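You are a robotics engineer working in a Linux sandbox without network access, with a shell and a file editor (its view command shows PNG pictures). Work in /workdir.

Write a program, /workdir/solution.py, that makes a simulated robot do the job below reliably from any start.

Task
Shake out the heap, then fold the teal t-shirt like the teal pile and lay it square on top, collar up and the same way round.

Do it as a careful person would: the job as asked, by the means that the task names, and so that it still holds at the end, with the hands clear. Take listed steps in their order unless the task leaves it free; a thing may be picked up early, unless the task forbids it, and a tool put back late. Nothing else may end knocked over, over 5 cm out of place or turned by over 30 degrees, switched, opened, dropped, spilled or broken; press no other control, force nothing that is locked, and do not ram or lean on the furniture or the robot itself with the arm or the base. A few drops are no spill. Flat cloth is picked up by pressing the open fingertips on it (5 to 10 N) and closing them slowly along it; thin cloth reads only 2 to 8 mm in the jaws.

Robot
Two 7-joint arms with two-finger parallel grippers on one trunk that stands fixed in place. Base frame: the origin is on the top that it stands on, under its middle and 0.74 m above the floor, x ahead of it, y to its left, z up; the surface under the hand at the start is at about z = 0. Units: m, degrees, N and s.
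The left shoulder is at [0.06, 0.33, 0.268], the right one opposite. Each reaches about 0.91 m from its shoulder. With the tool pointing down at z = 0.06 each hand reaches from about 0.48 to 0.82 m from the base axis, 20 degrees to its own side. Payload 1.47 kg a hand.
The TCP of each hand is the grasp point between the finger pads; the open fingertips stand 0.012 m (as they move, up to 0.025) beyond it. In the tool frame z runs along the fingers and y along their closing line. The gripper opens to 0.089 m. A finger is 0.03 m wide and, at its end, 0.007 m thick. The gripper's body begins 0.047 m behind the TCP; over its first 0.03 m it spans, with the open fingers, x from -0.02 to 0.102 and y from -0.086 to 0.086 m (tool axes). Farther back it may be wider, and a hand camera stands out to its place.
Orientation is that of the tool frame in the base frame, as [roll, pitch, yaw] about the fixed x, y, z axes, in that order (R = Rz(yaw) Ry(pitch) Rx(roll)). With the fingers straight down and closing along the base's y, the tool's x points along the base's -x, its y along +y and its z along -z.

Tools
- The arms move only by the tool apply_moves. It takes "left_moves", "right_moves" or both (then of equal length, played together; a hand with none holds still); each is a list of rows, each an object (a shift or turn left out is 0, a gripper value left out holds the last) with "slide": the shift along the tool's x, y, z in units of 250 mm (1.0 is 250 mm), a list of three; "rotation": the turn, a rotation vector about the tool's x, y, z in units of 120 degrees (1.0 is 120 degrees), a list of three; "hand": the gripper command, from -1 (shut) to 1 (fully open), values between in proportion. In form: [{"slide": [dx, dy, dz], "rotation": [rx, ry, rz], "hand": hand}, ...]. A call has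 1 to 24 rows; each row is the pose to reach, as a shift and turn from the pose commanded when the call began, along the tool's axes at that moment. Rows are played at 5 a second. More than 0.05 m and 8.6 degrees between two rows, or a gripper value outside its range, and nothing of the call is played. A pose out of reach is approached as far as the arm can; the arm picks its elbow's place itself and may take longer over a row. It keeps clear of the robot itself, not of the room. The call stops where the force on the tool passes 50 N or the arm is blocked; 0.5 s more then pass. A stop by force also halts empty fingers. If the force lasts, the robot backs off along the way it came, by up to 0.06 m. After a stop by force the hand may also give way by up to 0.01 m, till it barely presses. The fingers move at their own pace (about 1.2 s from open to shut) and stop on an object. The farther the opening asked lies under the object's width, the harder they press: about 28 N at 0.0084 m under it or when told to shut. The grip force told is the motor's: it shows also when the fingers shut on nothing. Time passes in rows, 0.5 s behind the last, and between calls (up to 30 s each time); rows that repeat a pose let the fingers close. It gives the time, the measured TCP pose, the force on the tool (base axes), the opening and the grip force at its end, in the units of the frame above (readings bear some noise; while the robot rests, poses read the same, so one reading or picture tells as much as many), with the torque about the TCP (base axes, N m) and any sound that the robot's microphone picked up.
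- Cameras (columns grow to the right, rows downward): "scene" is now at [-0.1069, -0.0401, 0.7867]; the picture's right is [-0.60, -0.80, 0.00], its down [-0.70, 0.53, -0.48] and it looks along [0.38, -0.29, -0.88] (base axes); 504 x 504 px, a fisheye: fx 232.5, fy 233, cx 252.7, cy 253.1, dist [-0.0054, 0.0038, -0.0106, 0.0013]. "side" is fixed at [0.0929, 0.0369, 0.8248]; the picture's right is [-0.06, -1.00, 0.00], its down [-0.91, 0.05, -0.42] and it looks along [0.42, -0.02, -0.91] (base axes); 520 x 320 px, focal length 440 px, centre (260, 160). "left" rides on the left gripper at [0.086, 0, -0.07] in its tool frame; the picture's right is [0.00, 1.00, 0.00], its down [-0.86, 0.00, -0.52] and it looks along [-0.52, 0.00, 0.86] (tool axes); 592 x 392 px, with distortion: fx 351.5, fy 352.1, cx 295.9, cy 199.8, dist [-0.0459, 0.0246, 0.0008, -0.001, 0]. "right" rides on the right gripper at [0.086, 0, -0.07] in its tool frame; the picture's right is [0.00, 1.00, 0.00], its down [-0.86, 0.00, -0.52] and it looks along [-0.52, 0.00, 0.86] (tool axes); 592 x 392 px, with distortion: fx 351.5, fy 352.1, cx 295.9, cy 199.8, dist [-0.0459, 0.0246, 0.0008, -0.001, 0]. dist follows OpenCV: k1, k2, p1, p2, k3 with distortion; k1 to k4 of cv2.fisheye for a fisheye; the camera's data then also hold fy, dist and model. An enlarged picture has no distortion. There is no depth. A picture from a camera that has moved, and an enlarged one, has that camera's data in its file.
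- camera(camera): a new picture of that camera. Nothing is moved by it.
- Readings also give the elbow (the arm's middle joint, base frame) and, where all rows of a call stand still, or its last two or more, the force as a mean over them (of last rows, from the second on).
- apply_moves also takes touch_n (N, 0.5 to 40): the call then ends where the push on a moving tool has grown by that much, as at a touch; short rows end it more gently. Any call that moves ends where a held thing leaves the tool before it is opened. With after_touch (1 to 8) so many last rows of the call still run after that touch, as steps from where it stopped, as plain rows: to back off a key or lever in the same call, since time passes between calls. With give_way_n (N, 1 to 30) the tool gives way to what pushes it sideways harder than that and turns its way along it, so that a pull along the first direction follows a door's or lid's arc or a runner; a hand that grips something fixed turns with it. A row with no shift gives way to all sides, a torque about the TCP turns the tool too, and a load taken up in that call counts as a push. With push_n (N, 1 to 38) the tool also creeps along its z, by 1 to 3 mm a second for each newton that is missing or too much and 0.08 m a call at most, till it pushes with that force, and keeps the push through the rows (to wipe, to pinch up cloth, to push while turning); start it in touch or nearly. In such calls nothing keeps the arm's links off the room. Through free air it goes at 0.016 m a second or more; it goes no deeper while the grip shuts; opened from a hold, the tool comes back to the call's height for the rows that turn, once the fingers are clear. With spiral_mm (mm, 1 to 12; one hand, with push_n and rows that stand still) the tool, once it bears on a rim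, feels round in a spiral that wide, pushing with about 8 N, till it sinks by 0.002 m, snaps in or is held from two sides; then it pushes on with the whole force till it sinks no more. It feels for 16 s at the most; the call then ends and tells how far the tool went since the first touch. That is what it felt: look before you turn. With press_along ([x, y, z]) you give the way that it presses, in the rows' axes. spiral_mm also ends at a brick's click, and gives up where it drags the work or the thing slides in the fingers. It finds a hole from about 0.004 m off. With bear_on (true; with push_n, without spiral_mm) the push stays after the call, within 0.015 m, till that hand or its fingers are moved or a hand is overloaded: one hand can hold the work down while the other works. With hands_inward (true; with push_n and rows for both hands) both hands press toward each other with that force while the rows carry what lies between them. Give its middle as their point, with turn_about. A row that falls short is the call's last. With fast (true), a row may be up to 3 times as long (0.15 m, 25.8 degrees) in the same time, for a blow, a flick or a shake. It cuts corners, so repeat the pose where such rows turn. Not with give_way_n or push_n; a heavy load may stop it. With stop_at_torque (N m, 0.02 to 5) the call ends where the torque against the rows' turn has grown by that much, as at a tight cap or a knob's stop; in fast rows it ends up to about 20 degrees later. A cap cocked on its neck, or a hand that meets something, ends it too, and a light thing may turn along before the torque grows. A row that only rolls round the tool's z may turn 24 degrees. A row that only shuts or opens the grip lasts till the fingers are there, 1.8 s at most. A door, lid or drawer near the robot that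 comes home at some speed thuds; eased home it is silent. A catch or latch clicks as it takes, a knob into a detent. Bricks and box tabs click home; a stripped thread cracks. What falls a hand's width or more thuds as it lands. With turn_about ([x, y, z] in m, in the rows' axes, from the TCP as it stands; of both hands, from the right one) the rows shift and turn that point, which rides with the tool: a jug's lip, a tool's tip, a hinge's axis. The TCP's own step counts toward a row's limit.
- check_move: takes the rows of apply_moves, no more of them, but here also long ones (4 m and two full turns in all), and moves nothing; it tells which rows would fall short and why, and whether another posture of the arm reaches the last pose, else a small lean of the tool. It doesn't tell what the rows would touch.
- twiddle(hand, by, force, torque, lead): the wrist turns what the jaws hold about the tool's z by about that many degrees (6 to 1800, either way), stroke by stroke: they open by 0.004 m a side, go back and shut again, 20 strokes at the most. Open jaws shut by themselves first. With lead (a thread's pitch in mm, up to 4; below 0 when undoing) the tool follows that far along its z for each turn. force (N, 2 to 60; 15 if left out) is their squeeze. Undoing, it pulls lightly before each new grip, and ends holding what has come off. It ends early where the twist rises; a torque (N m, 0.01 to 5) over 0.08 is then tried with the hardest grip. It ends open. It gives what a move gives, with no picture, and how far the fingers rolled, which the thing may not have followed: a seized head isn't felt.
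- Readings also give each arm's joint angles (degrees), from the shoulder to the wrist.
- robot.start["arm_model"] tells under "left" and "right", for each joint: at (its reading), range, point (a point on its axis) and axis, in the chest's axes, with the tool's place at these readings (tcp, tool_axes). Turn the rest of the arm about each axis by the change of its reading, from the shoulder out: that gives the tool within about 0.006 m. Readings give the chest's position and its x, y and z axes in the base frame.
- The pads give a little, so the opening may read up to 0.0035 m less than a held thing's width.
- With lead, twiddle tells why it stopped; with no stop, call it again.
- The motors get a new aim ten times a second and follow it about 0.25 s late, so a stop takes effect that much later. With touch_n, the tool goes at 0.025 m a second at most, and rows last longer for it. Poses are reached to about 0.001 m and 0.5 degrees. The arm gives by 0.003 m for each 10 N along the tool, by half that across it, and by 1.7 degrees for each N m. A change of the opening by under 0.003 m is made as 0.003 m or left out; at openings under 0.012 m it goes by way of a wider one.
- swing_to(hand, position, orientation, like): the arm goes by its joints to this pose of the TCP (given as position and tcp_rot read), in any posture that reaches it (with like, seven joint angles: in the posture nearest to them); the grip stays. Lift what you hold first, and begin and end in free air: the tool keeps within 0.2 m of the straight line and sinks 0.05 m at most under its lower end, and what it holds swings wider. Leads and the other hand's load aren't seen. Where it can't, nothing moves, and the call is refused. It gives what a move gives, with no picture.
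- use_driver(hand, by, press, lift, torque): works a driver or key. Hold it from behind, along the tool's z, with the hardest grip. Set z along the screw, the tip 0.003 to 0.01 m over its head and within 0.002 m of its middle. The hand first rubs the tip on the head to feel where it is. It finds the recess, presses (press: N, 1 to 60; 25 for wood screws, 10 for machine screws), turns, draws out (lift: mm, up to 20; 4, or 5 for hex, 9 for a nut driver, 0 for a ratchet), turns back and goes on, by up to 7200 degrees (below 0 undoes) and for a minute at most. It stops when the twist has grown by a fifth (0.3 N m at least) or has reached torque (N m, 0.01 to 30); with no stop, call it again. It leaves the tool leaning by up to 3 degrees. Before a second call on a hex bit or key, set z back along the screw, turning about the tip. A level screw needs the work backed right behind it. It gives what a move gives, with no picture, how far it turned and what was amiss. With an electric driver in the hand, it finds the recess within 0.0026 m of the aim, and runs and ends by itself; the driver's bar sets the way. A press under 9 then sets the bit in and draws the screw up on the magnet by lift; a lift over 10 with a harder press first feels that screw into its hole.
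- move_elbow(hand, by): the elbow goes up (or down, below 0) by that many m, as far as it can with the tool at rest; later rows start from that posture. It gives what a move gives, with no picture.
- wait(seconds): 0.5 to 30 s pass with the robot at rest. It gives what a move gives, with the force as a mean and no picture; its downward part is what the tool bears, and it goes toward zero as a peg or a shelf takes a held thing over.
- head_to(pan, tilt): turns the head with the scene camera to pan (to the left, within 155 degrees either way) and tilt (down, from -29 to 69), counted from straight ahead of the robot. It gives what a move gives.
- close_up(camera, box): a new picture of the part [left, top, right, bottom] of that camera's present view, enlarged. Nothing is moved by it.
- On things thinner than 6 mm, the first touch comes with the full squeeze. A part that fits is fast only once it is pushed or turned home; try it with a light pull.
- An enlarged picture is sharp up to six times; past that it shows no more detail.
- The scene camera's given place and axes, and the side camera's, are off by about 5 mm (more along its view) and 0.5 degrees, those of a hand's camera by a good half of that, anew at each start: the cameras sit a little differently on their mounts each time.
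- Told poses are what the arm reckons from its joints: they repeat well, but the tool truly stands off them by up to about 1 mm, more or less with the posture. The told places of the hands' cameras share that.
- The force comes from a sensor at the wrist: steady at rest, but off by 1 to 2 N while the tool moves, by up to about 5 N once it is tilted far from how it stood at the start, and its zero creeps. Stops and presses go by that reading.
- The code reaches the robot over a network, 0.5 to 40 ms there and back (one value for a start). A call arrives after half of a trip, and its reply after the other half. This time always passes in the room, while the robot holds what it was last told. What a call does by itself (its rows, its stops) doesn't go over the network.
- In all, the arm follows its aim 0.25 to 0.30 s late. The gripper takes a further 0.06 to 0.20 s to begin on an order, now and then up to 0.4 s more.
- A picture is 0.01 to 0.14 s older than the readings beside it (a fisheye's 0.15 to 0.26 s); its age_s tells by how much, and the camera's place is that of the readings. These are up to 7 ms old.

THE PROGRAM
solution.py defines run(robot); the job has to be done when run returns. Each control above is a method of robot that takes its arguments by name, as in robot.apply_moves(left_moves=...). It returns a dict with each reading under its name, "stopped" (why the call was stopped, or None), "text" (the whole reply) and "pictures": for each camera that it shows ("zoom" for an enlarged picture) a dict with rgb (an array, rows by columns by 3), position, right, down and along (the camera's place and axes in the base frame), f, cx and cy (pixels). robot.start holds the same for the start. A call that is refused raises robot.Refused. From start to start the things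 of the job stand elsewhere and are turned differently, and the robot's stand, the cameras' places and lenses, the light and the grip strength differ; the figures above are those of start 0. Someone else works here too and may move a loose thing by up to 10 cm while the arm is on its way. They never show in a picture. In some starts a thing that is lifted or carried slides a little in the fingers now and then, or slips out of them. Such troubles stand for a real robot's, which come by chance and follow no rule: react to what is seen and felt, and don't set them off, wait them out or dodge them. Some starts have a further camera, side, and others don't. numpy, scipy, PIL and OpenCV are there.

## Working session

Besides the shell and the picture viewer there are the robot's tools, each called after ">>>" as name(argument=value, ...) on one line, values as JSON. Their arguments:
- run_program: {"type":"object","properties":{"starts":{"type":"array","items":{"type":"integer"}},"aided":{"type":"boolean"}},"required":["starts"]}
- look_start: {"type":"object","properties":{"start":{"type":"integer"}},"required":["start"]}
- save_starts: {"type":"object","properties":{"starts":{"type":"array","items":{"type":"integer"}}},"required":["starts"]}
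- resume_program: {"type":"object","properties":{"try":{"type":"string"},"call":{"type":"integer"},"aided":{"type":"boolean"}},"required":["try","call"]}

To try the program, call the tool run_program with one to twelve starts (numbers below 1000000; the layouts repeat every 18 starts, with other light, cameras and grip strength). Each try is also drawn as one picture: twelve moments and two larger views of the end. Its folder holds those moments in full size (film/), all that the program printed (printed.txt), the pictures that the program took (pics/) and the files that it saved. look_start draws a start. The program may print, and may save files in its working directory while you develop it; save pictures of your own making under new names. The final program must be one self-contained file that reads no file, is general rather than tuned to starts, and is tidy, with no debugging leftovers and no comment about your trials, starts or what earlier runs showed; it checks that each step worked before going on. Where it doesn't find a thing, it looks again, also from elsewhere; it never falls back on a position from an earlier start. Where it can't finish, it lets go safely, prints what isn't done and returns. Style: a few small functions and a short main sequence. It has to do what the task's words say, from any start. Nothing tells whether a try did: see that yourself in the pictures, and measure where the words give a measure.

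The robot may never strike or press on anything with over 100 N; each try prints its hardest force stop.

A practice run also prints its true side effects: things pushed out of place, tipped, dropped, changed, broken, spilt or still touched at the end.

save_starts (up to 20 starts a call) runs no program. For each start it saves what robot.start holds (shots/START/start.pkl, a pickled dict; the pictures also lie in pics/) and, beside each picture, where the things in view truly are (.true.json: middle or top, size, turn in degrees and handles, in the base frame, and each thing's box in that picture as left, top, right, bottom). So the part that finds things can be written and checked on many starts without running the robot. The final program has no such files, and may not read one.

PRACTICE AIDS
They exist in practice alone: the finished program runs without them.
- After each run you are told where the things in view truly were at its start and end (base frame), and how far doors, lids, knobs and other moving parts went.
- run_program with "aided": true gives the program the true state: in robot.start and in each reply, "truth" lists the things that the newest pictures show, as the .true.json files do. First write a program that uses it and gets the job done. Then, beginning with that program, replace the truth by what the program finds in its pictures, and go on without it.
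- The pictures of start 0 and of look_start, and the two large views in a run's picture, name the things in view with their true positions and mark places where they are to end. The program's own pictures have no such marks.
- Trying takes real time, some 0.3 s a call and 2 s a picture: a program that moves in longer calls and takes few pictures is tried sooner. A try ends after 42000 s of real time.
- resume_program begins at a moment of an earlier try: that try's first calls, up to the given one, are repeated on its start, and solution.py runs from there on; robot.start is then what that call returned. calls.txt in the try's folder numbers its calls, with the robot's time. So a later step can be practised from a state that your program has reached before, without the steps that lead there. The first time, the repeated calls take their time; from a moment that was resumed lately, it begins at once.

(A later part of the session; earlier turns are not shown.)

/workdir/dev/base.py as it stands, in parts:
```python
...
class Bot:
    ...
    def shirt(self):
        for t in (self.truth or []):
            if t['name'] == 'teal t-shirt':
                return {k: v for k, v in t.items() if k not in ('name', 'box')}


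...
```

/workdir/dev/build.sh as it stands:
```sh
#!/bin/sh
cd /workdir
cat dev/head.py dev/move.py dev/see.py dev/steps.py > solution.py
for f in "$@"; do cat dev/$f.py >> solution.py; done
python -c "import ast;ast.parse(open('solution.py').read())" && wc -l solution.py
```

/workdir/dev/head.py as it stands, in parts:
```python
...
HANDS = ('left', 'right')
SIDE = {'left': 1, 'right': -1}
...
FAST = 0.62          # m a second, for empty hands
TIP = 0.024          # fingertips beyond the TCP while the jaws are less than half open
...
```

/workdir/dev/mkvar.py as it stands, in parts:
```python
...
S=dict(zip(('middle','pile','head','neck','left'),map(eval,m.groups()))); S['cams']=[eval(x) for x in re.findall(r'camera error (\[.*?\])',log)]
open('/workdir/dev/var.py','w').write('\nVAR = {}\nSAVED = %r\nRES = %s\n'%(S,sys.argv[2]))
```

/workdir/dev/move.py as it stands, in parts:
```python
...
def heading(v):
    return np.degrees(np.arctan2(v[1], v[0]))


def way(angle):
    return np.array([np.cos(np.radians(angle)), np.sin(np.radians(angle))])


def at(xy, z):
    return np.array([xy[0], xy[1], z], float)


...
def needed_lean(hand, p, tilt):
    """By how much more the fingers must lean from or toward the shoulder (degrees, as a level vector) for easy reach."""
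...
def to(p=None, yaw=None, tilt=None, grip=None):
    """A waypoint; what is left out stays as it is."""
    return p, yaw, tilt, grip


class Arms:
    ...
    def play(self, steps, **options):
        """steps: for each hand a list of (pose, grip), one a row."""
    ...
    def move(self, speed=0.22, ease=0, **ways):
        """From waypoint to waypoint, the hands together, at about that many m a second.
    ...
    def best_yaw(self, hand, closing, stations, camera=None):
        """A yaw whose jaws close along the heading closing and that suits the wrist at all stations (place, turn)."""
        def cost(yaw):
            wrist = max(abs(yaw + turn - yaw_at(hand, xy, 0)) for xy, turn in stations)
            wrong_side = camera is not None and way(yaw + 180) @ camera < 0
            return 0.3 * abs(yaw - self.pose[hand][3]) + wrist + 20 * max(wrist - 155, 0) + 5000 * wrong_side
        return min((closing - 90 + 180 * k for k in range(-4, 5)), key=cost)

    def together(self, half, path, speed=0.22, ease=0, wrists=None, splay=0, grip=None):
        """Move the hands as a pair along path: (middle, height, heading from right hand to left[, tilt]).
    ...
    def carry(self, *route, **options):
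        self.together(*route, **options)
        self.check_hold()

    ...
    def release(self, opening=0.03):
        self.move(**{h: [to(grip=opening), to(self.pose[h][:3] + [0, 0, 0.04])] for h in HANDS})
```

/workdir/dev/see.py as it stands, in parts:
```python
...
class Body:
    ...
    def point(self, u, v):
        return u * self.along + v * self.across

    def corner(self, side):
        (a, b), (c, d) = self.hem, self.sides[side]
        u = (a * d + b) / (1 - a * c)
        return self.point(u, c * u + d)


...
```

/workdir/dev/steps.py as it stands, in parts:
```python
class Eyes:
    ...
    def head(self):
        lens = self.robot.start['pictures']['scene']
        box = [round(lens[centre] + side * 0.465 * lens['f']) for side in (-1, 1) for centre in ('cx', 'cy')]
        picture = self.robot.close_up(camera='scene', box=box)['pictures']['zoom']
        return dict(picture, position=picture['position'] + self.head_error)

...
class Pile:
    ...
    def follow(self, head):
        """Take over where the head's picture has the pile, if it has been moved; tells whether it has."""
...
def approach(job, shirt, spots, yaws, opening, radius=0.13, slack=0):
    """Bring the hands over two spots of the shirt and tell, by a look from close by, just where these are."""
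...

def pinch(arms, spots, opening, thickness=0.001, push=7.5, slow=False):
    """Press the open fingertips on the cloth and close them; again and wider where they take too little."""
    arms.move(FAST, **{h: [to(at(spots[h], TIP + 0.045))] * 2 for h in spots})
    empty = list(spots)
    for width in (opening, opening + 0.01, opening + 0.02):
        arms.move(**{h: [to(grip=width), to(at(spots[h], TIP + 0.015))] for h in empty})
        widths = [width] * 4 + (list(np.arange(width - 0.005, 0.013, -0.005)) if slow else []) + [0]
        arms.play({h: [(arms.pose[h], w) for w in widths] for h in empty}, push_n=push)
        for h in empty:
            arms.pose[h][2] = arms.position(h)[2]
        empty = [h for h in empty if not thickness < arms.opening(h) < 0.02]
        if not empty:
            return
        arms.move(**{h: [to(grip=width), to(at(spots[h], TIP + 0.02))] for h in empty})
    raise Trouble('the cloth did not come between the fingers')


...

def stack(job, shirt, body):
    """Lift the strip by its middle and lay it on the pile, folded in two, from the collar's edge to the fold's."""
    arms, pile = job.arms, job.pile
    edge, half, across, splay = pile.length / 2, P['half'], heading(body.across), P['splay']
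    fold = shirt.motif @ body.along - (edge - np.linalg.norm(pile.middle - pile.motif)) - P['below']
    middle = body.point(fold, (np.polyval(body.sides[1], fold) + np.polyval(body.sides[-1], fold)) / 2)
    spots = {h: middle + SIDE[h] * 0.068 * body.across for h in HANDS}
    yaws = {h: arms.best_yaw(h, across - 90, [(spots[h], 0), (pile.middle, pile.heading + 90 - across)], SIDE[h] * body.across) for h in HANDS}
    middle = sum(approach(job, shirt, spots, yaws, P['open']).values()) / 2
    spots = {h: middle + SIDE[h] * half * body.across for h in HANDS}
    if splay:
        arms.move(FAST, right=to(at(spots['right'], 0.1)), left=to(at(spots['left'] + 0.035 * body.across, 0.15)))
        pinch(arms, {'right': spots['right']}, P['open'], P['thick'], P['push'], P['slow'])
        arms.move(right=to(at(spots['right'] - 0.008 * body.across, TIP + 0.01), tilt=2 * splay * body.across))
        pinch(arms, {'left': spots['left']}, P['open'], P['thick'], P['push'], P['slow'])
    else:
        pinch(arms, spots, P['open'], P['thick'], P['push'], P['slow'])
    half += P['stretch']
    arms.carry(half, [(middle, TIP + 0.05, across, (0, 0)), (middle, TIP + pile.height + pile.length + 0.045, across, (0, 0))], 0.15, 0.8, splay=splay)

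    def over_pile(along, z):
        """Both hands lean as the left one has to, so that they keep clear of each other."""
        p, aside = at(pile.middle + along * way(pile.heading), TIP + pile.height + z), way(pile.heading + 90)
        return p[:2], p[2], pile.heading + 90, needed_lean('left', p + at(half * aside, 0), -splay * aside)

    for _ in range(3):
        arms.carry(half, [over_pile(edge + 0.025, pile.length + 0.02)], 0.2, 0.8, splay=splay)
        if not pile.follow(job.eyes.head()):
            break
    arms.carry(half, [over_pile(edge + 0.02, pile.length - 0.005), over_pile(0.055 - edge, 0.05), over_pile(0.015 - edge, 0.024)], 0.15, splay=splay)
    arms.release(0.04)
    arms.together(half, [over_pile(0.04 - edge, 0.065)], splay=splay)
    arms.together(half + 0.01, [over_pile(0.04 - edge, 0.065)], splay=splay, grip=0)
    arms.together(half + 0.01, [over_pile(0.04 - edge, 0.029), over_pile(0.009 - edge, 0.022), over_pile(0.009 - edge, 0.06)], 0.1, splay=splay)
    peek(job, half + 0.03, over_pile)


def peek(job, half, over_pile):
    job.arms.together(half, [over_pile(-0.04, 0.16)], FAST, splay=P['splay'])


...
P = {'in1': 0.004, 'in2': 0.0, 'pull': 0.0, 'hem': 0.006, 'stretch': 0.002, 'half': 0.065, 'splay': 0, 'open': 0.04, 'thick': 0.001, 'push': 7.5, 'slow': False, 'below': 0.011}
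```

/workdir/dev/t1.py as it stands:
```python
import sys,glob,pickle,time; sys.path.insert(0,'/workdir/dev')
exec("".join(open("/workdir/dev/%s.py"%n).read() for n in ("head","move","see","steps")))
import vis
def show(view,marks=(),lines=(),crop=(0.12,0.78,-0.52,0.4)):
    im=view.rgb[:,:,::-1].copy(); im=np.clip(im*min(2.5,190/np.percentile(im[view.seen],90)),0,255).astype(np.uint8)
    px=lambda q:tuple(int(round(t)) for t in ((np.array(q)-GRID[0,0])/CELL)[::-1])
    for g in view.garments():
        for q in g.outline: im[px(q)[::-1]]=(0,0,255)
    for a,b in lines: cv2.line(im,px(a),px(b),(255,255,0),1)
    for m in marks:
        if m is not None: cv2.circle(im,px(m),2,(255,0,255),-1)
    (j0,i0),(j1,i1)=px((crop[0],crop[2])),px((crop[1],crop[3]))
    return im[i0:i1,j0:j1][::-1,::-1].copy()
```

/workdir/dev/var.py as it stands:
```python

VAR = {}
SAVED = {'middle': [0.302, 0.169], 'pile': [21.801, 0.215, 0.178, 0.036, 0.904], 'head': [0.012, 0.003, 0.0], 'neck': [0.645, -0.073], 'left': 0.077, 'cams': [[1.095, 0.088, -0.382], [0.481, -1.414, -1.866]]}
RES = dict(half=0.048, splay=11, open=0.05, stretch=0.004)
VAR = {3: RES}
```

View /workdir/tmp/v.png

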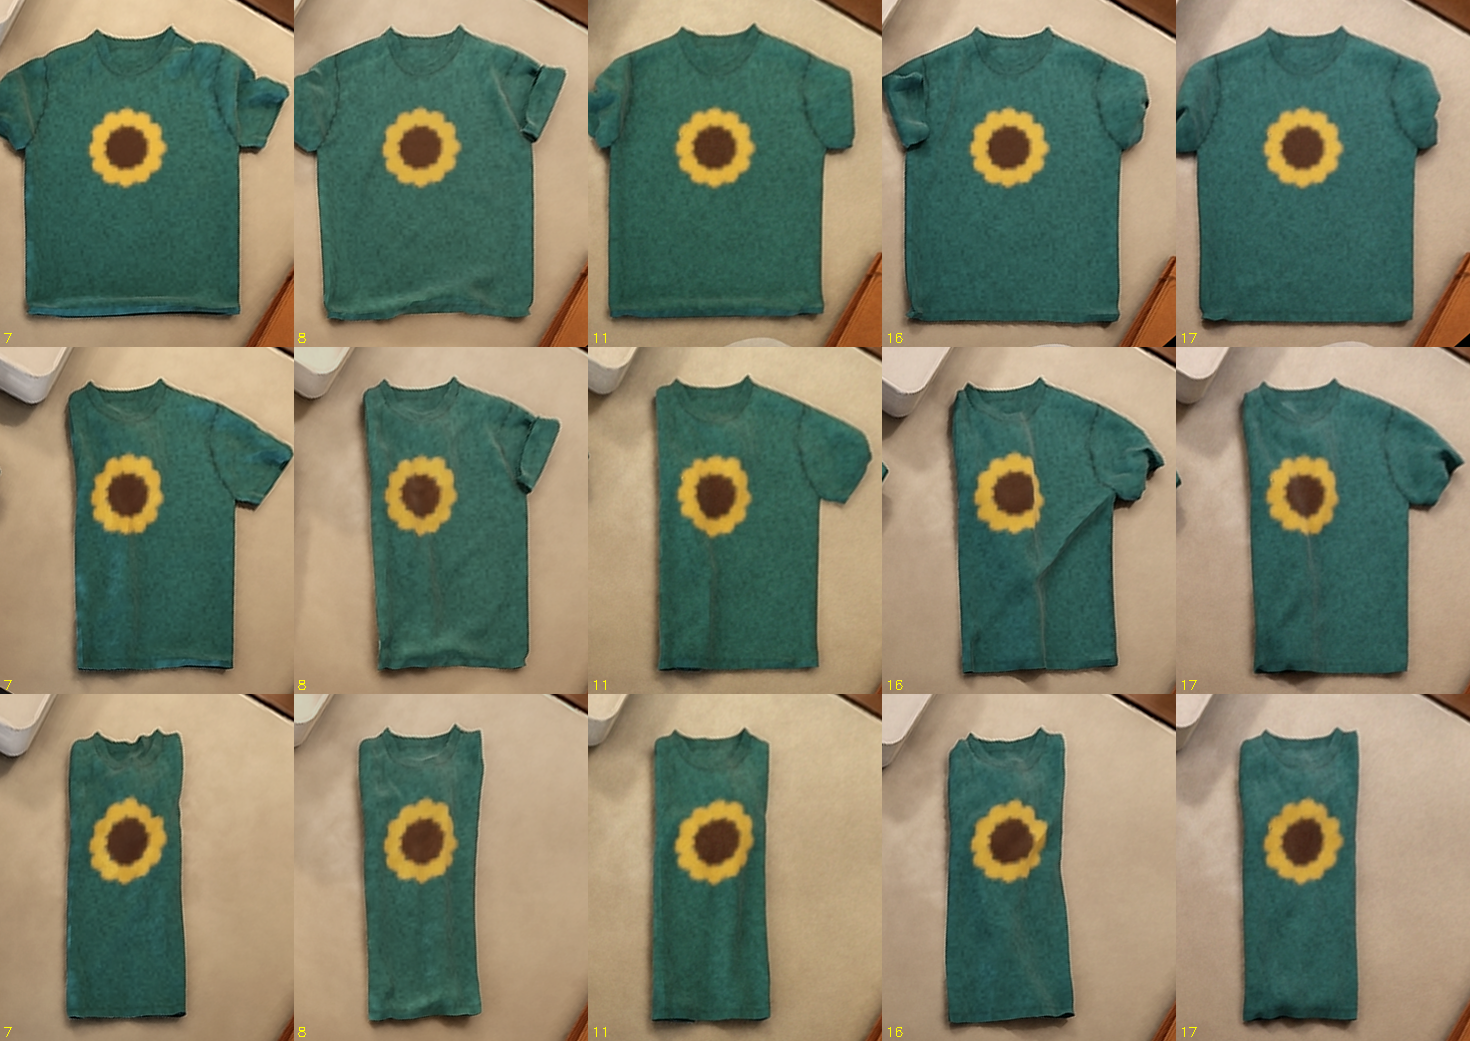

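```bash
cd /workdir && python - <<'E'
import re
s=open('dev/steps.py').read()
a=s.index('def stack(job'); b=s.index('def peek(')
new='''def stack(job, shirt, body):
    """Lift the strip by its middle and lay it on the pile, folded in two, from the collar's edge to the fold's."""
    arms, pile = job.arms, job.pile
    edge, half, splay = pile.length / 2, P['half'], P['splay']
    fold = shirt.motif @ body.along - (edge - np.linalg.norm(pile.middle - pile.motif)) - P['below']
    middle = body.middle_at(fold)
    across = heading(body.middle_at(body.u.max() - 0.05) - middle) + 90
    aside = way(across)
    spots = {h: middle + SIDE[h] * 0.068 * aside for h in HANDS}
    yaws = {h: arms.best_yaw(h, across - 90, [(spots[h], 0), (pile.middle, pile.heading + 90 - across)], SIDE[h] * aside) for h in HANDS}
    middle = sum(approach(job, shirt, spots, yaws, P['open']).values()) / 2
    spots = {h: middle + SIDE[h] * half * aside for h in HANDS}
    arms.move(FAST, right=to(at(spots['right'], 0.1)), left=to(at(spots['left'] + 0.035 * aside, 0.15)))
    pinch(arms, {'right': spots['right']}, P['open'], P['thick'])
    arms.move(right=to(at(spots['right'] - 0.008 * aside, TIP + 0.01), tilt=2 * splay * aside))
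    pinch(arms, {'left': spots['left']}, P['open'], P['thick'])
    half += P['stretch']
    arms.carry(half, [(middle, TIP + 0.05, across, (0, 0)), (middle, TIP + pile.height + pile.length + 0.045, across, (0, 0))], 0.15, 0.8, splay=splay)

    def over_pile(along, z):
        """Both hands lean as the left one has to, so that they keep clear of each other."""
        p, aside = at(pile.middle + along * way(pile.heading), TIP + pile.height + z), way(pile.heading + 90)
        return p[:2], p[2], pile.heading + 90, needed_lean('left', p + at(half * aside, 0), -splay * aside)

    for _ in range(3):
        arms.carry(half, [over_pile(edge + 0.025, pile.length + 0.02)], 0.2, 0.8, splay=splay)
        if not pile.follow(job.eyes.head()):
            break
    arms.carry(half, [over_pile(edge + 0.025, pile.length - 0.01), over_pile(0.065 - edge, 0.05), over_pile(0.026 - edge, 0.024)], 0.15, splay=splay)
    arms.release(0.04)
    arms.together(half + 0.01, [over_pile(0.05 - edge, 0.065)], splay=splay)
    arms.together(half + 0.01, [over_pile(0.05 - edge, 0.065)], splay=splay, grip=0)
    arms.together(half + 0.01, [over_pile(0.05 - edge, 0.029), over_pile(0.018 - edge, 0.022), over_pile(0.018 - edge, 0.06)], 0.1, splay=splay)
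    peek(job, half + 0.03, over_pile)


'''
s=s[:a]+new+s[b:]
s=s.replace("def pinch(arms, spots, opening, thickness=0.001, push=7.5, slow=False):","def pinch(arms, spots, opening, thickness=0.001):")
s=s.replace("""        widths = [width] * 4 + (list(np.arange(width - 0.005, 0.013, -0.005)) if slow else []) + [0]
        arms.play({h: [(arms.pose[h], w) for w in widths] for h in empty}, push_n=push)""","""        arms.play({h: [(arms.pose[h], w) for w in [width] * 4 + [0]] for h in empty}, push_n=7.5)""")
s=re.sub(r"P = \{.*\}","P = {'in1': 0.002, 'in2': 0.0, 'pull': 0.0, 'hem': 0.006, 'stretch': 0.004, 'half': 0.048, 'splay': 11, 'open': 0.05, 'thick': 0.001, 'below': 0.003}",s)
open('dev/steps.py','w').write(s)
s=open('dev/see.py').read()
s=s.replace('''    def corner(self, side):''','''    def middle_at(self, u):
        v = self.v[abs(self.u - u) < 0.015]
        return self.point(u, (v.max() + v.min()) / 2)

    def corner(self, side):''')
open('dev/see.py','w').write(s)
open('dev/var.py','w').write('\nVAR = {}\n')
E
dev/build.sh var wrap && cat dev/smoke.py dev/fake.py && python dev/smoke.py 2>&1 | tail -20
```

```text
855 solution.py
import sys,os,pickle,glob; sys.path[:0]=['/workdir/dev','/workdir']
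os.makedirs('/workdir/tmp/smoke',exist_ok=True); os.chdir('/workdir/tmp/smoke')
for f in glob.glob('*'): os.remove(f)
import fake, solution as S, numpy as np
L=lambda f:pickle.load(open(glob.glob('/workdir/runs/'+f+'.pkl')[0],'rb'))[:2]
for hang in ('008_start3/s01_hang1','008_start0/s01_hang1'):
    looks=['013_start3/a_head','012_start3/s02_laid1','012_start3/s06_laid2','012_start12/s11_tucked','012_start12/s16_tucked']
    lefts=['013_start3/a_left','013_start3/b_pile1','013_start3/b_pile2','013_start3/c_heap']
    def pics(self,cam,box):
        tag=S.STATE['robot'].tag
        if cam=='scene': return L(looks.pop(0) if tag=='look' else hang if tag=='shake_out' else '013_start3/a_head')
        if cam=='left' and lefts: return L(lefts.pop(0))
        return L('013_start3/a_right' if tag=='start' else '013_start3/b_pile2')
    S.offset=lambda *a:(np.zeros(2),1)
    f=fake.Fake(3,pics); S.STATE.clear()
    for h in S.HANDS: f.r[h+'_gripper_width']=0.0888
    S.run(f); print(f.r['time'],f.calls)
"""Kinematics-free stand-in for the robot: checks row limits and reach, and catches plain bugs."""
import pickle, numpy as np, copy
from scipy.spatial.transform import Rotation as Rot
class Refused(Exception): pass
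class Fake:
    Refused = Refused
    def __init__(self, sid, pics=None):
        self.start = pickle.load(open(f'/workdir/shots/{sid}/start.pkl', 'rb'))
        import json
        self.start['truth'] = json.load(open(f'/workdir/shots/{sid}/pics/000_scene.true.json'))['things']
        self.r = {k: v for k, v in self.start.items() if k not in ('pictures', 'arm_model')}
        self.pics = pics or (lambda self, cam, box: (self.start['pictures']['scene'], self.start['truth']))
        self.calls = 0
    def reply(self, **kw):
        self.calls += 1
        return dict(copy.deepcopy(self.r), **kw)
    def head_to(self, pan, tilt):
        self.r['time'] += 1.5
        return self.reply(pictures={})
    def swing_to(self, hand, position, orientation, like=None):
        self.r[hand + '_position'] = list(position); self.r[hand + '_tcp_rot'] = list(orientation); self.r['time'] += 2
        return self.reply(pictures={})
    def wait(self, seconds):
        self.r['time'] += seconds
        return self.reply(pictures={})
    def close_up(self, camera, box):
        p, t = self.pics(self, camera, box)
        return self.reply(pictures={'zoom': p}, truth=t)
    def camera(self, camera):
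        p, t = self.pics(self, camera, None)
        return self.reply(pictures={camera: p}, truth=t)
    def apply_moves(self, left_moves=None, right_moves=None, fast=False, **kw):
        assert not (left_moves and right_moves) or len(left_moves) == len(right_moves)
        for h, rows in (('left', left_moves), ('right', right_moves)):
            if not rows: continue
            assert 1 <= len(rows) <= 24
            p0 = np.array(self.r[h + '_position']); r0 = Rot.from_euler('xyz', self.r[h + '_tcp_rot'], degrees=True)
            lp, lr = p0, r0
            for i, row in enumerate(rows):
                p = p0 + r0.apply(np.array(row['slide']) * 0.25); r = r0 * Rot.from_rotvec(np.array(row['rotation']) * 120, degrees=True)
                d, a = np.linalg.norm(p - lp), np.degrees((lr.inv() * r).magnitude())
                if d > 0.05 * (3 if fast else 1) or a > 8.6 * (3 if fast else 1): raise Refused(f'{h} row {i}: {d:.3f} {a:.1f}')
                if 'hand' in row: self.r[h + '_gripper_width'] = max(0.005, (row['hand'] + 1) * 0.0445); self.r['time'] += 0.3 * (d < 1e-3)
                lp, lr = p, r
            if 'push_n' in kw or 'touch_n' in kw: lp = np.array([lp[0], lp[1], max(0.028, lp[2] - 0.02)])
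            self.r[h + '_position'] = lp.tolist(); self.r[h + '_tcp_rot'] = lr.as_euler('xyz', degrees=True).tolist()
        self.r['time'] += 0.55 + 0.2 * len(left_moves or right_moves)
        return self.reply(pictures={})
On the pile []
END neck [0.201, -0.304, 0.005] corners [[0.183, -0.323, 0.002], [0.287, -0.127, 0.004], [0.233, -0.107, 0.004], [0.1, -0.289, 0.008]] own [[0.184, -0.14, 0.001], [0.208, -0.209, 0.001], [0.119, -0.286, 0.001], [0.268, -0.147, 0.001]] 0.111

146.84999999999994 107
On the pile []
END neck [0.201, -0.304, 0.005] corners [[0.183, -0.323, 0.002], [0.287, -0.127, 0.004], [0.233, -0.107, 0.004], [0.1, -0.289, 0.008]] own [[0.184, -0.14, 0.001], [0.208, -0.209, 0.001], [0.119, -0.286, 0.001], [0.268, -0.147, 0.001]] 0.111
On the pile []
END neck [0.201, -0.304, 0.005] corners [[0.183, -0.323, 0.002], [0.287, -0.127, 0.004], [0.233, -0.107, 0.004], [0.1, -0.289, 0.008]] own [[0.184, -0.14, 0.001], [0.208, -0.209, 0.001], [0.119, -0.286, 0.001], [0.268, -0.147, 0.001]] 0.111

149.99999999999994 108
```

>>> run_program(starts=[18,19,24,27,30,31], aided=true)

```text
start 18: the program ran to its end; ended at 209 s after 124 calls; force stops 0; side effects: none; picture: runs/017_start18/film.png
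truly, at the start (base frame, m): teal t-shirt middle [0.441, -0.067, 0.032], its own corners (two of the hem, then the upper outer ends) [[0.445, -0.146, 0.001], [0.436, -0.074, 0.001], [0.539, -0.018, 0.001], [0.364, -0.122, 0.001]], the middle of its top edge [0.463, 0.017, 0.005], 21% lying open; folded teal t-shirt middle [0.304, 0.184, 0.031], turned -110.0 degrees; folded teal t-shirt middle [0.303, 0.19, 0.01], turned -113.0 degrees; laundry tray middle [0.619, 0.245, 0.03], turned -90.0 degrees; storm peg middle [0.36, 0.37, 0.008], turned -82.0 degrees; storm peg middle [0.42, 0.37, 0.008], turned -100.0 degrees; peg tin middle [0.25, 0.37, 0.02], turned -90.0 degrees
truly, at the end (base frame, m): teal t-shirt middle [0.297, 0.187, 0.057], its own corners (two of the hem, then the upper outer ends) [[0.415, 0.207, 0.053], [0.375, 0.097, 0.048], [0.324, 0.13, 0.063], [0.339, 0.188, 0.048]], the middle of its top edge [0.392, 0.157, 0.05], 26% lying open; folded orange shorts middle [0.329, -0.624, 0.024], turned -89.0 degrees; storm peg middle [0.36, 0.37, 0.008], turned -82.0 degrees; folded orange shorts middle [0.309, -0.627, 0.008], turned -91.0 degrees; peg tin middle [0.25, 0.37, 0.02], turned -90.0 degrees; storm peg middle [0.42, 0.37, 0.008], turned -100.0 degrees; folded teal t-shirt middle [0.304, 0.184, 0.031], turned -110.0 degrees; folded teal t-shirt middle [0.303, 0.19, 0.01], turned -113.0 degrees; orange shorts middle [0.613, -0.6, 0.038], its own corners (two of the hem, then the upper outer ends) [[0.568, -0.589, 0.005], [0.577, -0.719, 0.005], [0.681, -0.718, 0.01], [0.707, -0.57, 0.006]], the middle of its top edge [0.634, -0.675, 0.005], 18% lying open; laundry tray middle [0.62, -0.62, 0.03], turned -90.0 degrees; laundry tray middle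 [0.619, 0.245, 0.03], turned -90.0 degrees
On the pile []
END neck [0.088, 0.001, 0.05] corners [[0.087, -0.095, 0.05], [0.077, 0.096, 0.052], [-0.108, 0.077, 0.062], [-0.115, -0.074, 0.056]] own [[0.093, 0.056, 0.053], [0.092, -0.061, 0.048], [0.033, -0.047, 0.063], [0.027, 0.013, 0.048]] 0.083

start 19: the program ran to its end; ended at 177 s after 107 calls; force stops 0; side effects: none; picture: runs/017_start19/film.png
truly, at the start (base frame, m): teal t-shirt middle [0.441, 0.033, 0.032], its own corners (two of the hem, then the upper outer ends) [[0.445, -0.046, 0.001], [0.436, 0.026, 0.001], [0.539, 0.082, 0.001], [0.364, -0.022, 0.001]], the middle of its top edge [0.463, 0.117, 0.005], 21% lying open; folded teal t-shirt middle [0.32, 0.274, 0.031], turned -91.0 degrees; folded teal t-shirt middle [0.318, 0.276, 0.01], turned -93.0 degrees; storm peg middle [0.36, 0.47, 0.008], turned -82.0 degrees; storm peg middle [0.42, 0.47, 0.008], turned -100.0 degrees; laundry tray middle [0.597, 0.339, 0.03], turned -88.0 degrees; peg tin middle [0.25, 0.47, 0.02], turned -90.0 degrees
truly, at the end (base frame, m): teal t-shirt middle [0.3, 0.272, 0.06], its own corners (two of the hem, then the upper outer ends) [[0.374, 0.321, 0.052], [0.383, 0.209, 0.047], [0.321, 0.248, 0.057], [0.333, 0.309, 0.057]], the middle of its top edge [0.396, 0.259, 0.044], 25% lying open; folded orange shorts middle [0.329, -0.524, 0.024], turned -89.0 degrees; folded orange shorts middle [0.309, -0.527, 0.008], turned -91.0 degrees; storm peg middle [0.36, 0.47, 0.008], turned -82.0 degrees; peg tin middle [0.25, 0.47, 0.02], turned -90.0 degrees; folded teal t-shirt middle [0.32, 0.274, 0.031], turned -91.0 degrees; storm peg middle [0.42, 0.47, 0.008], turned -100.0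 degrees; folded teal t-shirt middle [0.318, 0.276, 0.01], turned -93.0 degrees; orange shorts middle [0.613, -0.5, 0.038], its own corners (two of the hem, then the upper outer ends) [[0.568, -0.489, 0.005], [0.577, -0.619, 0.005], [0.681, -0.618, 0.01], [0.707, -0.47, 0.006]], the middle of its top edge [0.634, -0.575, 0.005], 18% lying open; laundry tray middle [0.597, 0.339, 0.03], turned -88.0 degrees; laundry tray middle [0.62, -0.52, 0.03], turned -90.0 degrees
On the pile ['it sticks out by 2.2 cm']
END neck [0.075, -0.017, 0.044] corners [[-0.122, -0.073, 0.056], [0.081, -0.091, 0.051], [0.085, 0.068, 0.063], [-0.116, 0.077, 0.056]] own [[0.053, 0.045, 0.052], [0.062, -0.067, 0.047], [-0.0, -0.028, 0.057], [0.012, 0.033, 0.057]] 0.092

start 24: the program ran to its end; ended at 180 s after 107 calls; force stops 0; side effects: none; picture: runs/017_start24/film.png
truly, at the start (base frame, m): teal t-shirt middle [0.391, -0.017, 0.032], its own corners (two of the hem, then the upper outer ends) [[0.395, -0.096, 0.001], [0.386, -0.024, 0.001], [0.489, 0.032, 0.001], [0.314, -0.072, 0.001]], the middle of its top edge [0.413, 0.067, 0.005], 21% lying open; folded teal t-shirt middle [0.293, 0.237, 0.031], turned -76.0 degrees; folded teal t-shirt middle [0.292, 0.246, 0.01], turned -78.0 degrees; storm peg middle [0.37, 0.42, 0.008], turned -100.0 degrees; laundry tray middle [0.57, 0.31, 0.03], turned -90.0 degrees; storm peg middle [0.31, 0.42, 0.008], turned -82.0 degrees
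truly, at the end (base frame, m): teal t-shirt middle [0.27, 0.237, 0.06], its own corners (two of the hem, then the upper outer ends) [[0.322, 0.28, 0.05], [0.314, 0.208, 0.063], [0.326, 0.224, 0.052], [0.33, 0.246, 0.043]], the middle of its top edge [0.388, 0.258, 0.043], 27% lying open; folded orange shorts middle [0.279, -0.574, 0.024], turned -89.0 degrees; storm peg middle [0.31, 0.42, 0.008], turned -82.0 degrees; storm peg middle [0.37, 0.42, 0.008], turned -100.0 degrees; folded orange shorts middle [0.259, -0.577, 0.008], turned -91.0 degrees; peg tin middle [0.2, 0.42, 0.02], turned -90.0 degrees; folded teal t-shirt middle [0.293, 0.237, 0.031], turned -76.0 degrees; folded teal t-shirt middle [0.292, 0.246, 0.01], turned -78.0 degrees; orange shorts middle [0.563, -0.55, 0.038], its own corners (two of the hem, then the upper outer ends) [[0.518, -0.539, 0.005], [0.527, -0.669, 0.005], [0.631, -0.668, 0.01], [0.657, -0.52, 0.006]], the middle of its top edge [0.584, -0.625, 0.005], 18% lying open; laundry tray middle [0.57, -0.57, 0.03], turned -90.0 degrees; laundry tray middle [0.57, 0.31, 0.03], turned -90.0 degrees
On the pile ['it sticks out by 2.5 cm']
END neck [0.097, -0.007, 0.043] corners [[-0.118, -0.073, 0.049], [0.09, -0.081, 0.056], [0.077, 0.109, 0.047], [-0.108, 0.083, 0.047]] own [[0.039, 0.032, 0.05], [0.012, -0.035, 0.063], [0.028, -0.023, 0.052], [0.038, -0.002, 0.043]] 0.09

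start 27: the program ran to its end; ended at 173 s after 109 calls; force stops 0; side effects: none; picture: runs/017_start27/film.png
truly, at the start (base frame, m): teal t-shirt middle [0.441, -0.067, 0.032], its own corners (two of the hem, then the upper outer ends) [[0.445, -0.146, 0.001], [0.436, -0.074, 0.001], [0.539, -0.018, 0.001], [0.364, -0.122, 0.001]], the middle of its top edge [0.463, 0.017, 0.005], 21% lying open; folded teal t-shirt middle [0.326, 0.198, 0.031], turned -89.0 degrees; folded teal t-shirt middle [0.325, 0.201, 0.01], turned -92.0 degrees; laundry tray middle [0.593, 0.233, 0.03], turned -88.0 degrees; storm peg middle [0.36, 0.37, 0.008], turned -82.0 degrees; storm peg middle [0.42, 0.37, 0.008], turned -100.0 degrees
truly, at the end (base frame, m): teal t-shirt middle [0.325, 0.207, 0.06], its own corners (two of the hem, then the upper outer ends) [[0.432, 0.248, 0.048], [0.417, 0.164, 0.058], [0.371, 0.165, 0.069], [0.366, 0.189, 0.064]], the middle of its top edge [0.428, 0.217, 0.063], 24% lying open; folded orange shorts middle [0.329, -0.624, 0.024], turned -89.0 degrees; storm peg middle [0.36, 0.37, 0.008], turned -82.0 degrees; folded orange shorts middle [0.309, -0.627, 0.008], turned -91.0 degrees; peg tin middle [0.25, 0.37, 0.02], turned -90.0 degrees; storm peg middle [0.42, 0.37, 0.008], turned -100.0 degrees; folded teal t-shirt middle [0.326, 0.198, 0.031], turned -89.0 degrees; folded teal t-shirt middle [0.325, 0.201, 0.01], turned -92.0 degrees; orange shorts middle [0.613, -0.6, 0.038], its own corners (two of the hem, then the upper outer ends) [[0.568, -0.589, 0.005], [0.577, -0.719, 0.005], [0.681, -0.718, 0.01], [0.707, -0.57, 0.006]], the middle of its top edge [0.634, -0.675, 0.005], 18% lying open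; laundry tray middle [0.62, -0.62, 0.03], turned -90.0 degrees; laundry tray middle [0.593, 0.233, 0.03], turned -88.0 degrees
On the pile []
END neck [0.093, 0.012, 0.063] corners [[-0.097, -0.073, 0.059], [0.094, -0.07, 0.061], [0.094, 0.082, 0.053], [-0.107, 0.077, 0.065]] own [[0.098, 0.043, 0.048], [0.081, -0.041, 0.058], [0.035, -0.039, 0.069], [0.03, -0.015, 0.064]] 0.089

start 30: the program ran to its end; ended at 172 s after 105 calls; force stops 0; side effects: none; picture: runs/017_start30/film.png
truly, at the start (base frame, m): teal t-shirt middle [0.459, -0.073, 0.032], its own corners (two of the hem, then the upper outer ends) [[0.455, 0.006, 0.001], [0.464, -0.066, 0.001], [0.361, -0.123, 0.001], [0.536, -0.018, 0.001]], the middle of its top edge [0.437, -0.157, 0.005], 20% lying open; folded teal t-shirt middle [0.31, 0.172, 0.031], turned -89.0 degrees; folded teal t-shirt middle [0.309, 0.175, 0.01], turned -92.0 degrees; storm peg middle [0.36, 0.37, 0.008], turned -82.0 degrees; storm peg middle [0.42, 0.37, 0.008], turned -100.0 degrees; laundry tray middle [0.608, 0.236, 0.03], turned -94.0 degrees; peg tin middle [0.25, 0.37, 0.02], turned -90.0 degrees
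truly, at the end (base frame, m): teal t-shirt middle [0.299, 0.174, 0.057], its own corners (two of the hem, then the upper outer ends) [[0.401, 0.223, 0.051], [0.404, 0.101, 0.046], [0.344, 0.139, 0.055], [0.336, 0.159, 0.047]], the middle of its top edge [0.406, 0.186, 0.05], 27% lying open; folded orange shorts middle [0.329, -0.624, 0.024], turned -89.0 degrees; storm peg middle [0.36, 0.37, 0.008], turned -82.0 degrees; folded orange shorts middle [0.309, -0.627, 0.008], turned -91.0 degrees; peg tin middle [0.25, 0.37, 0.02], turned -90.0 degrees; storm peg middle [0.42, 0.37, 0.008], turned -100.0 degrees; folded teal t-shirt middle [0.31, 0.172, 0.031], turned -89.0 degrees; folded teal t-shirt middle [0.309, 0.175, 0.01], turned -92.0 degrees; orange shorts middle [0.613, -0.6, 0.038], its own corners (two of the hem, then the upper outer ends) [[0.568, -0.589, 0.005], [0.577, -0.719, 0.005], [0.681, -0.718, 0.01], [0.707, -0.57, 0.006]], the middle of its top edge [0.634, -0.675, 0.005], 18% lying open; laundry tray middle [0.62, -0.62, 0.03], turned -90.0 degrees; laundry tray middle [0.608, 0.236, 0.03], turned -94.0 degrees
On the pile []
END neck [0.094, 0.011, 0.05] corners [[-0.103, -0.081, 0.051], [0.086, -0.094, 0.053], [0.088, 0.087, 0.054], [-0.106, 0.091, 0.065]] own [[0.09, 0.048, 0.051], [0.09, -0.074, 0.046], [0.031, -0.035, 0.055], [0.023, -0.014, 0.047]] 0.08

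start 31: the program ran to its end; ended at 165 s after 105 calls; force stops 0; side effects: none; picture: runs/017_start31/film.png
truly, at the start (base frame, m): teal t-shirt middle [0.459, -0.073, 0.032], its own corners (two of the hem, then the upper outer ends) [[0.455, 0.006, 0.001], [0.464, -0.066, 0.001], [0.361, -0.123, 0.001], [0.536, -0.018, 0.001]], the middle of its top edge [0.437, -0.157, 0.005], 20% lying open; folded teal t-shirt middle [0.302, 0.146, 0.031], turned -94.0 degrees; folded teal t-shirt middle [0.3, 0.145, 0.01], turned -96.0 degrees; laundry tray middle [0.602, 0.236, 0.03], turned -96.0 degrees; storm peg middle [0.42, 0.37, 0.008], turned -100.0 degrees; storm peg middle [0.36, 0.37, 0.008], turned -82.0 degrees; peg tin middle [0.25, 0.37, 0.02], turned -90.0 degrees
truly, at the end (base frame, m): teal t-shirt middle [0.292, 0.141, 0.059], its own corners (two of the hem, then the upper outer ends) [[0.39, 0.165, 0.045], [0.361, 0.079, 0.06], [0.335, 0.104, 0.068], [0.333, 0.139, 0.057]], the middle of its top edge [0.393, 0.134, 0.049], 25% lying open; folded orange shorts middle [0.329, -0.624, 0.024], turned -89.0 degrees; storm peg middle [0.36, 0.37, 0.008], turned -82.0 degrees; folded orange shorts middle [0.309, -0.627, 0.008], turned -91.0 degrees; peg tin middle [0.25, 0.37, 0.02], turned -90.0 degrees; storm peg middle [0.42, 0.37, 0.008], turned -100.0 degrees; folded teal t-shirt middle [0.302, 0.146, 0.031], turned -94.0 degrees; orange shorts middle [0.613, -0.6, 0.038], its own corners (two of the hem, then the upper outer ends) [[0.568, -0.589, 0.005], [0.577, -0.719, 0.005], [0.681, -0.718, 0.01], [0.707, -0.57, 0.006]], the middle of its top edge [0.634, -0.675, 0.005], 18% lying open; folded teal t-shirt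 middle [0.3, 0.145, 0.01], turned -96.0 degrees; laundry tray middle [0.62, -0.62, 0.03], turned -90.0 degrees; laundry tray middle [0.602, 0.236, 0.03], turned -96.0 degrees
On the pile []
END neck [0.088, -0.008, 0.049] corners [[0.088, -0.089, 0.058], [0.088, 0.073, 0.06], [-0.105, 0.082, 0.063], [-0.111, -0.076, 0.058]] own [[0.084, 0.023, 0.045], [0.059, -0.064, 0.06], [0.032, -0.04, 0.068], [0.028, -0.006, 0.057]] 0.087
```

```bash
cd /workdir; python dev/t9.py 017 18 19 24 27 30 31 && cp tmp/v.png tmp/a.png; python dev/t10.py 017 18 19 24 27 30 31; for d in runs/017_start*; do echo $d; grep -h "^LOOK\|^== \|^Trying\|^PILE" $d/log.txt | cut -c1-190 | tr '\n' ' ' | sed 's/LOOK/\n   /g' | cut -c1-200; echo; grep push_n $d/log.txt | grep -o "w=[0-9.]*" | tr '\n' ' '; echo; done
```

```text
runs/017_start18
PILE [0.309, 0.185] [-19.654, 0.215, 0.179, 0.036, 0.894] head error [0.003, -0.012, 0.0] neck [0.645, -0.08] left 0.064 {'name': 'folded teal t-shirt', 'centre': [0.304, 0.184, 0.031], 'siz 
    area 0.030 motif [0.458, -0.09] 0.0023 == shake_out 
    area 0.074 motif [0.296, -0.264] 0.0060 fault 0.0060 w 0.329 head -125.6 len 0.277 corners [[0.582, -0.168], [0.289, -0.019]] hem [0.176, -0.148] most [0.188, -0.194] == shake_out 
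    area 0.092 motif [0.406, -0.22] 0.0073 fault 0.0033 w 0.335 head -88.8 len 0.330 corners [[0.555, 0.013], [0.22, -0.002]] hem [0.154, -0.181] most [0.21, -0.208] == lay_flat 
    area 0.145 motif [0.472, -0.165] 0.0089 fault 0.0009 w 0.313 head 33.2 len 0.431 corners [[0.182, -0.178], [0.355, -0.44]] hem [0.148, -0.165] most [0.227, -0.245] == tuck 1 
    area 0.107 motif [0.439, -0.099] 0.0087 fault 0.0010 w 0.237 head 33.1 len 0.437 corners [[0.175, -0.178], [0.309, -0.372]] hem [0.079, -0.158] most [0.086, -0.245] == tuck -1 
    area 0.072 motif [0.448, -0.108] 0.0091 fault 0.0026 w 0.186 head 35.9 len 0.435 corners [[0.179, -0.183], [0.287, -0.335]] hem [0.098, -0.089] most [0.1, -0.094] == stack == stack_faults 

w=0.0044 w=0.0061 w=0.0057 w=0.0040 w=0.0071 w=0.0027 w=0.0044 w=0.0032 w=0.0032 w=0.0036 w=0.0504 w=0.0071 w=0.0076 w=0.0071 
runs/017_start19
PILE [0.321, 0.276] [-0.0, 0.214, 0.176, 0.036, 0.909] head error [0.016, -0.008, 0.0] neck [0.645, 0.014] left 0.174 {'name': 'folded teal t-shirt', 'centre': [0.32, 0.274, 0.031], 'size':  
    area 0.029 motif [0.461, 0.022] 0.0025 == shake_out 
    area 0.087 motif [0.53, -0.163] 0.0039 fault 0.0019 w 0.331 head -89.1 len 0.316 corners [[0.656, 0.062], [0.325, 0.054]] hem [0.13, -0.201] most [0.149, -0.235] == lay_flat 
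    area 0.143 motif [0.493, -0.091] 0.0098 fault 0.0011 w 0.320 head 27.6 len 0.437 corners [[0.194, -0.076], [0.349, -0.356]] hem [0.152, -0.168] most [0.202, -0.251] == tuck 1 
    area 0.113 motif [0.467, -0.024] 0.0096 fault 0.0010 w 0.246 head 31.7 len 0.444 corners [[0.19, -0.077], [0.313, -0.29]] hem [0.1, -0.146] most [0.1, -0.251] == tuck -1 
    area 0.071 motif [0.485, -0.037] 0.0105 fault 0.0027 w 0.191 head 30.7 len 0.438 corners [[0.2, -0.082], [0.291, -0.249]] hem [0.107, -0.084] most [0.106, -0.086] == stack == stack_faults 

w=0.0044 w=0.0063 w=0.0023 w=0.0040 w=0.0036 w=0.0044 w=0.0048 w=0.0053 w=0.0496 w=0.0061 w=0.0063 w=0.0057 
runs/017_start24
PILE [0.293, 0.238] [15.945, 0.217, 0.177, 0.036, 0.906] head error [0.012, 0.005, 0.0] neck [0.604, -0.021] left 0.125 {'name': 'folded teal t-shirt', 'centre': [0.293, 0.237, 0.031], 'size 
    area 0.029 motif [0.401, -0.026] 0.0021 == shake_out 
    area 0.080 motif [0.493, -0.204] 0.0054 fault 0.0042 w 0.329 head -86.1 len 0.294 corners [[0.609, 0.014], [0.281, -0.005]] hem [0.131, -0.198] most [0.168, -0.254] == lay_flat 
    area 0.134 motif [0.436, -0.111] 0.0084 fault 0.0019 w 0.311 head 29.0 len 0.433 corners [[0.14, -0.104], [0.304, -0.369]] hem [0.149, -0.161] most [0.186, -0.205] == tuck 1 
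    area 0.101 motif [0.41, -0.047] 0.0075 fault 0.0019 w 0.221 head 29.4 len 0.428 corners [[0.153, -0.109], [0.26, -0.302]] hem [0.072, -0.149] most [0.095, -0.199] == tuck -1 
    area 0.071 motif [0.424, -0.053] 0.0086 fault 0.0023 w 0.166 head 29.6 len 0.427 corners [[0.161, -0.103], [0.233, -0.253]] hem [0.086, -0.079] most [0.094, -0.087] == stack == stack_faults 

w=0.0047 w=0.0061 w=0.0029 w=0.0040 w=0.0040 w=0.0025 w=0.0043 w=0.0022 w=0.0504 w=0.0065 w=0.0072 w=0.0047 
runs/017_start27
PILE [0.328, 0.199] [1.219, 0.214, 0.176, 0.037, 0.9] head error [0.005, -0.001, 0.0] neck [0.645, -0.093] left 0.067 {'name': 'folded teal t-shirt', 'centre': [0.326, 0.198, 0.031], 'size': 
    area 0.031 motif [0.461, -0.095] 0.0023 == shake_out 
    area 0.089 motif [0.491, -0.3] 0.0056 fault 0.0020 w 0.331 head -92.7 len 0.304 corners [[0.644, -0.069], [0.313, -0.059]] hem [0.142, -0.189] most [0.183, -0.252] == lay_flat 
    area 0.154 motif [0.492, -0.196] 0.0094 fault 0.0011 w 0.322 head 30.1 len 0.452 corners [[0.187, -0.192], [0.346, -0.472]] hem [0.156, -0.166] most [0.209, -0.26] == tuck 1 
    area 0.111 motif [0.463, -0.127] 0.0088 fault 0.0014 w 0.230 head 28.8 len 0.452 corners [[0.194, -0.192], [0.3, -0.396]] hem [0.073, -0.157] most [0.087, -0.253] == tuck -1 
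    area 0.072 motif [0.474, -0.138] 0.0104 fault 0.0019 w 0.173 head 29.6 len 0.447 corners [[0.189, -0.193], [0.276, -0.342]] hem [0.094, -0.079] most [0.091, -0.082] == stack == stack_faults 

w=0.0040 w=0.0048 w=0.0024 w=0.0040 w=0.0044 w=0.0032 w=0.0044 w=0.0036 w=0.0500 w=0.0076 w=0.0068 w=0.0068 
runs/017_start30
PILE [0.312, 0.173] [1.219, 0.213, 0.176, 0.04, 0.885] head error [0.007, -0.012, 0.0] neck [0.645, -0.076] left 0.078 {'name': 'folded teal t-shirt', 'centre': [0.31, 0.172, 0.031], 'size': 
    area 0.033 motif False 0.0000 == shake_out 
    area 0.100 motif [0.626, -0.187] 0.0086 fault 0.0010 w 0.318 head 5.8 len 0.331 corners [[0.345, -0.057], [0.385, -0.372]] hem [0.158, -0.159] most [0.187, -0.223] == lay_flat 
    area 0.139 motif [0.492, -0.167] 0.0089 fault 0.0016 w 0.311 head 28.0 len 0.442 corners [[0.188, -0.16], [0.346, -0.428]] hem [0.148, -0.162] most [0.187, -0.209] == tuck 1 
    area 0.110 motif [0.464, -0.098] 0.0090 fault 0.0010 w 0.240 head 31.4 len 0.438 corners [[0.191, -0.155], [0.315, -0.361]] hem [0.094, -0.147] most [0.095, -0.238] == tuck -1 
    area 0.076 motif [0.474, -0.106] 0.0098 fault 0.0022 w 0.192 head 31.1 len 0.438 corners [[0.192, -0.159], [0.293, -0.322]] hem [0.1, -0.091] most [0.101, -0.092] == stack == stack_faults 

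w=0.0052 w=0.0044 w=0.0032 w=0.0032 w=0.0036 w=0.0036 w=0.0048 w=0.0036 w=0.0496 w=0.0068 w=0.0072 w=0.0068 
runs/017_start31
PILE [0.305, 0.146] [-2.862, 0.213, 0.176, 0.038, 0.877] head error [0.013, -0.001, 0.0] neck [0.645, -0.081] left 0.047 {'name': 'folded teal t-shirt', 'centre': [0.302, 0.146, 0.031], 'siz 
    area 0.033 motif False 0.0000 == shake_out 
    area 0.097 motif [0.628, -0.202] 0.0069 fault 0.0017 w 0.323 head 5.2 len 0.314 corners [[0.35, -0.063], [0.389, -0.383]] hem [0.164, -0.158] most [0.192, -0.216] == lay_flat 
    area 0.142 motif [0.496, -0.173] 0.0093 fault 0.0011 w 0.316 head 29.9 len 0.441 corners [[0.196, -0.172], [0.355, -0.445]] hem [0.151, -0.165] most [0.182, -0.207] == tuck 1 
    area 0.109 motif [0.468, -0.105] 0.0088 fault 0.0009 w 0.236 head 30.1 len 0.437 corners [[0.2, -0.169], [0.316, -0.375]] hem [0.079, -0.157] most [0.088, -0.233] == tuck -1 
    area 0.071 motif [0.481, -0.117] 0.0101 fault 0.0016 w 0.173 head 29.3 len 0.432 corners [[0.201, -0.171], [0.288, -0.321]] hem [0.09, -0.083] most [0.096, -0.087] == stack == stack_faults 

w=0.0041 w=0.0044 w=0.0030 w=0.0041 w=0.0048 w=0.0037 w=0.0041 w=0.0041 w=0.0500 w=0.0067 w=0.0078 w=0.0067 
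```

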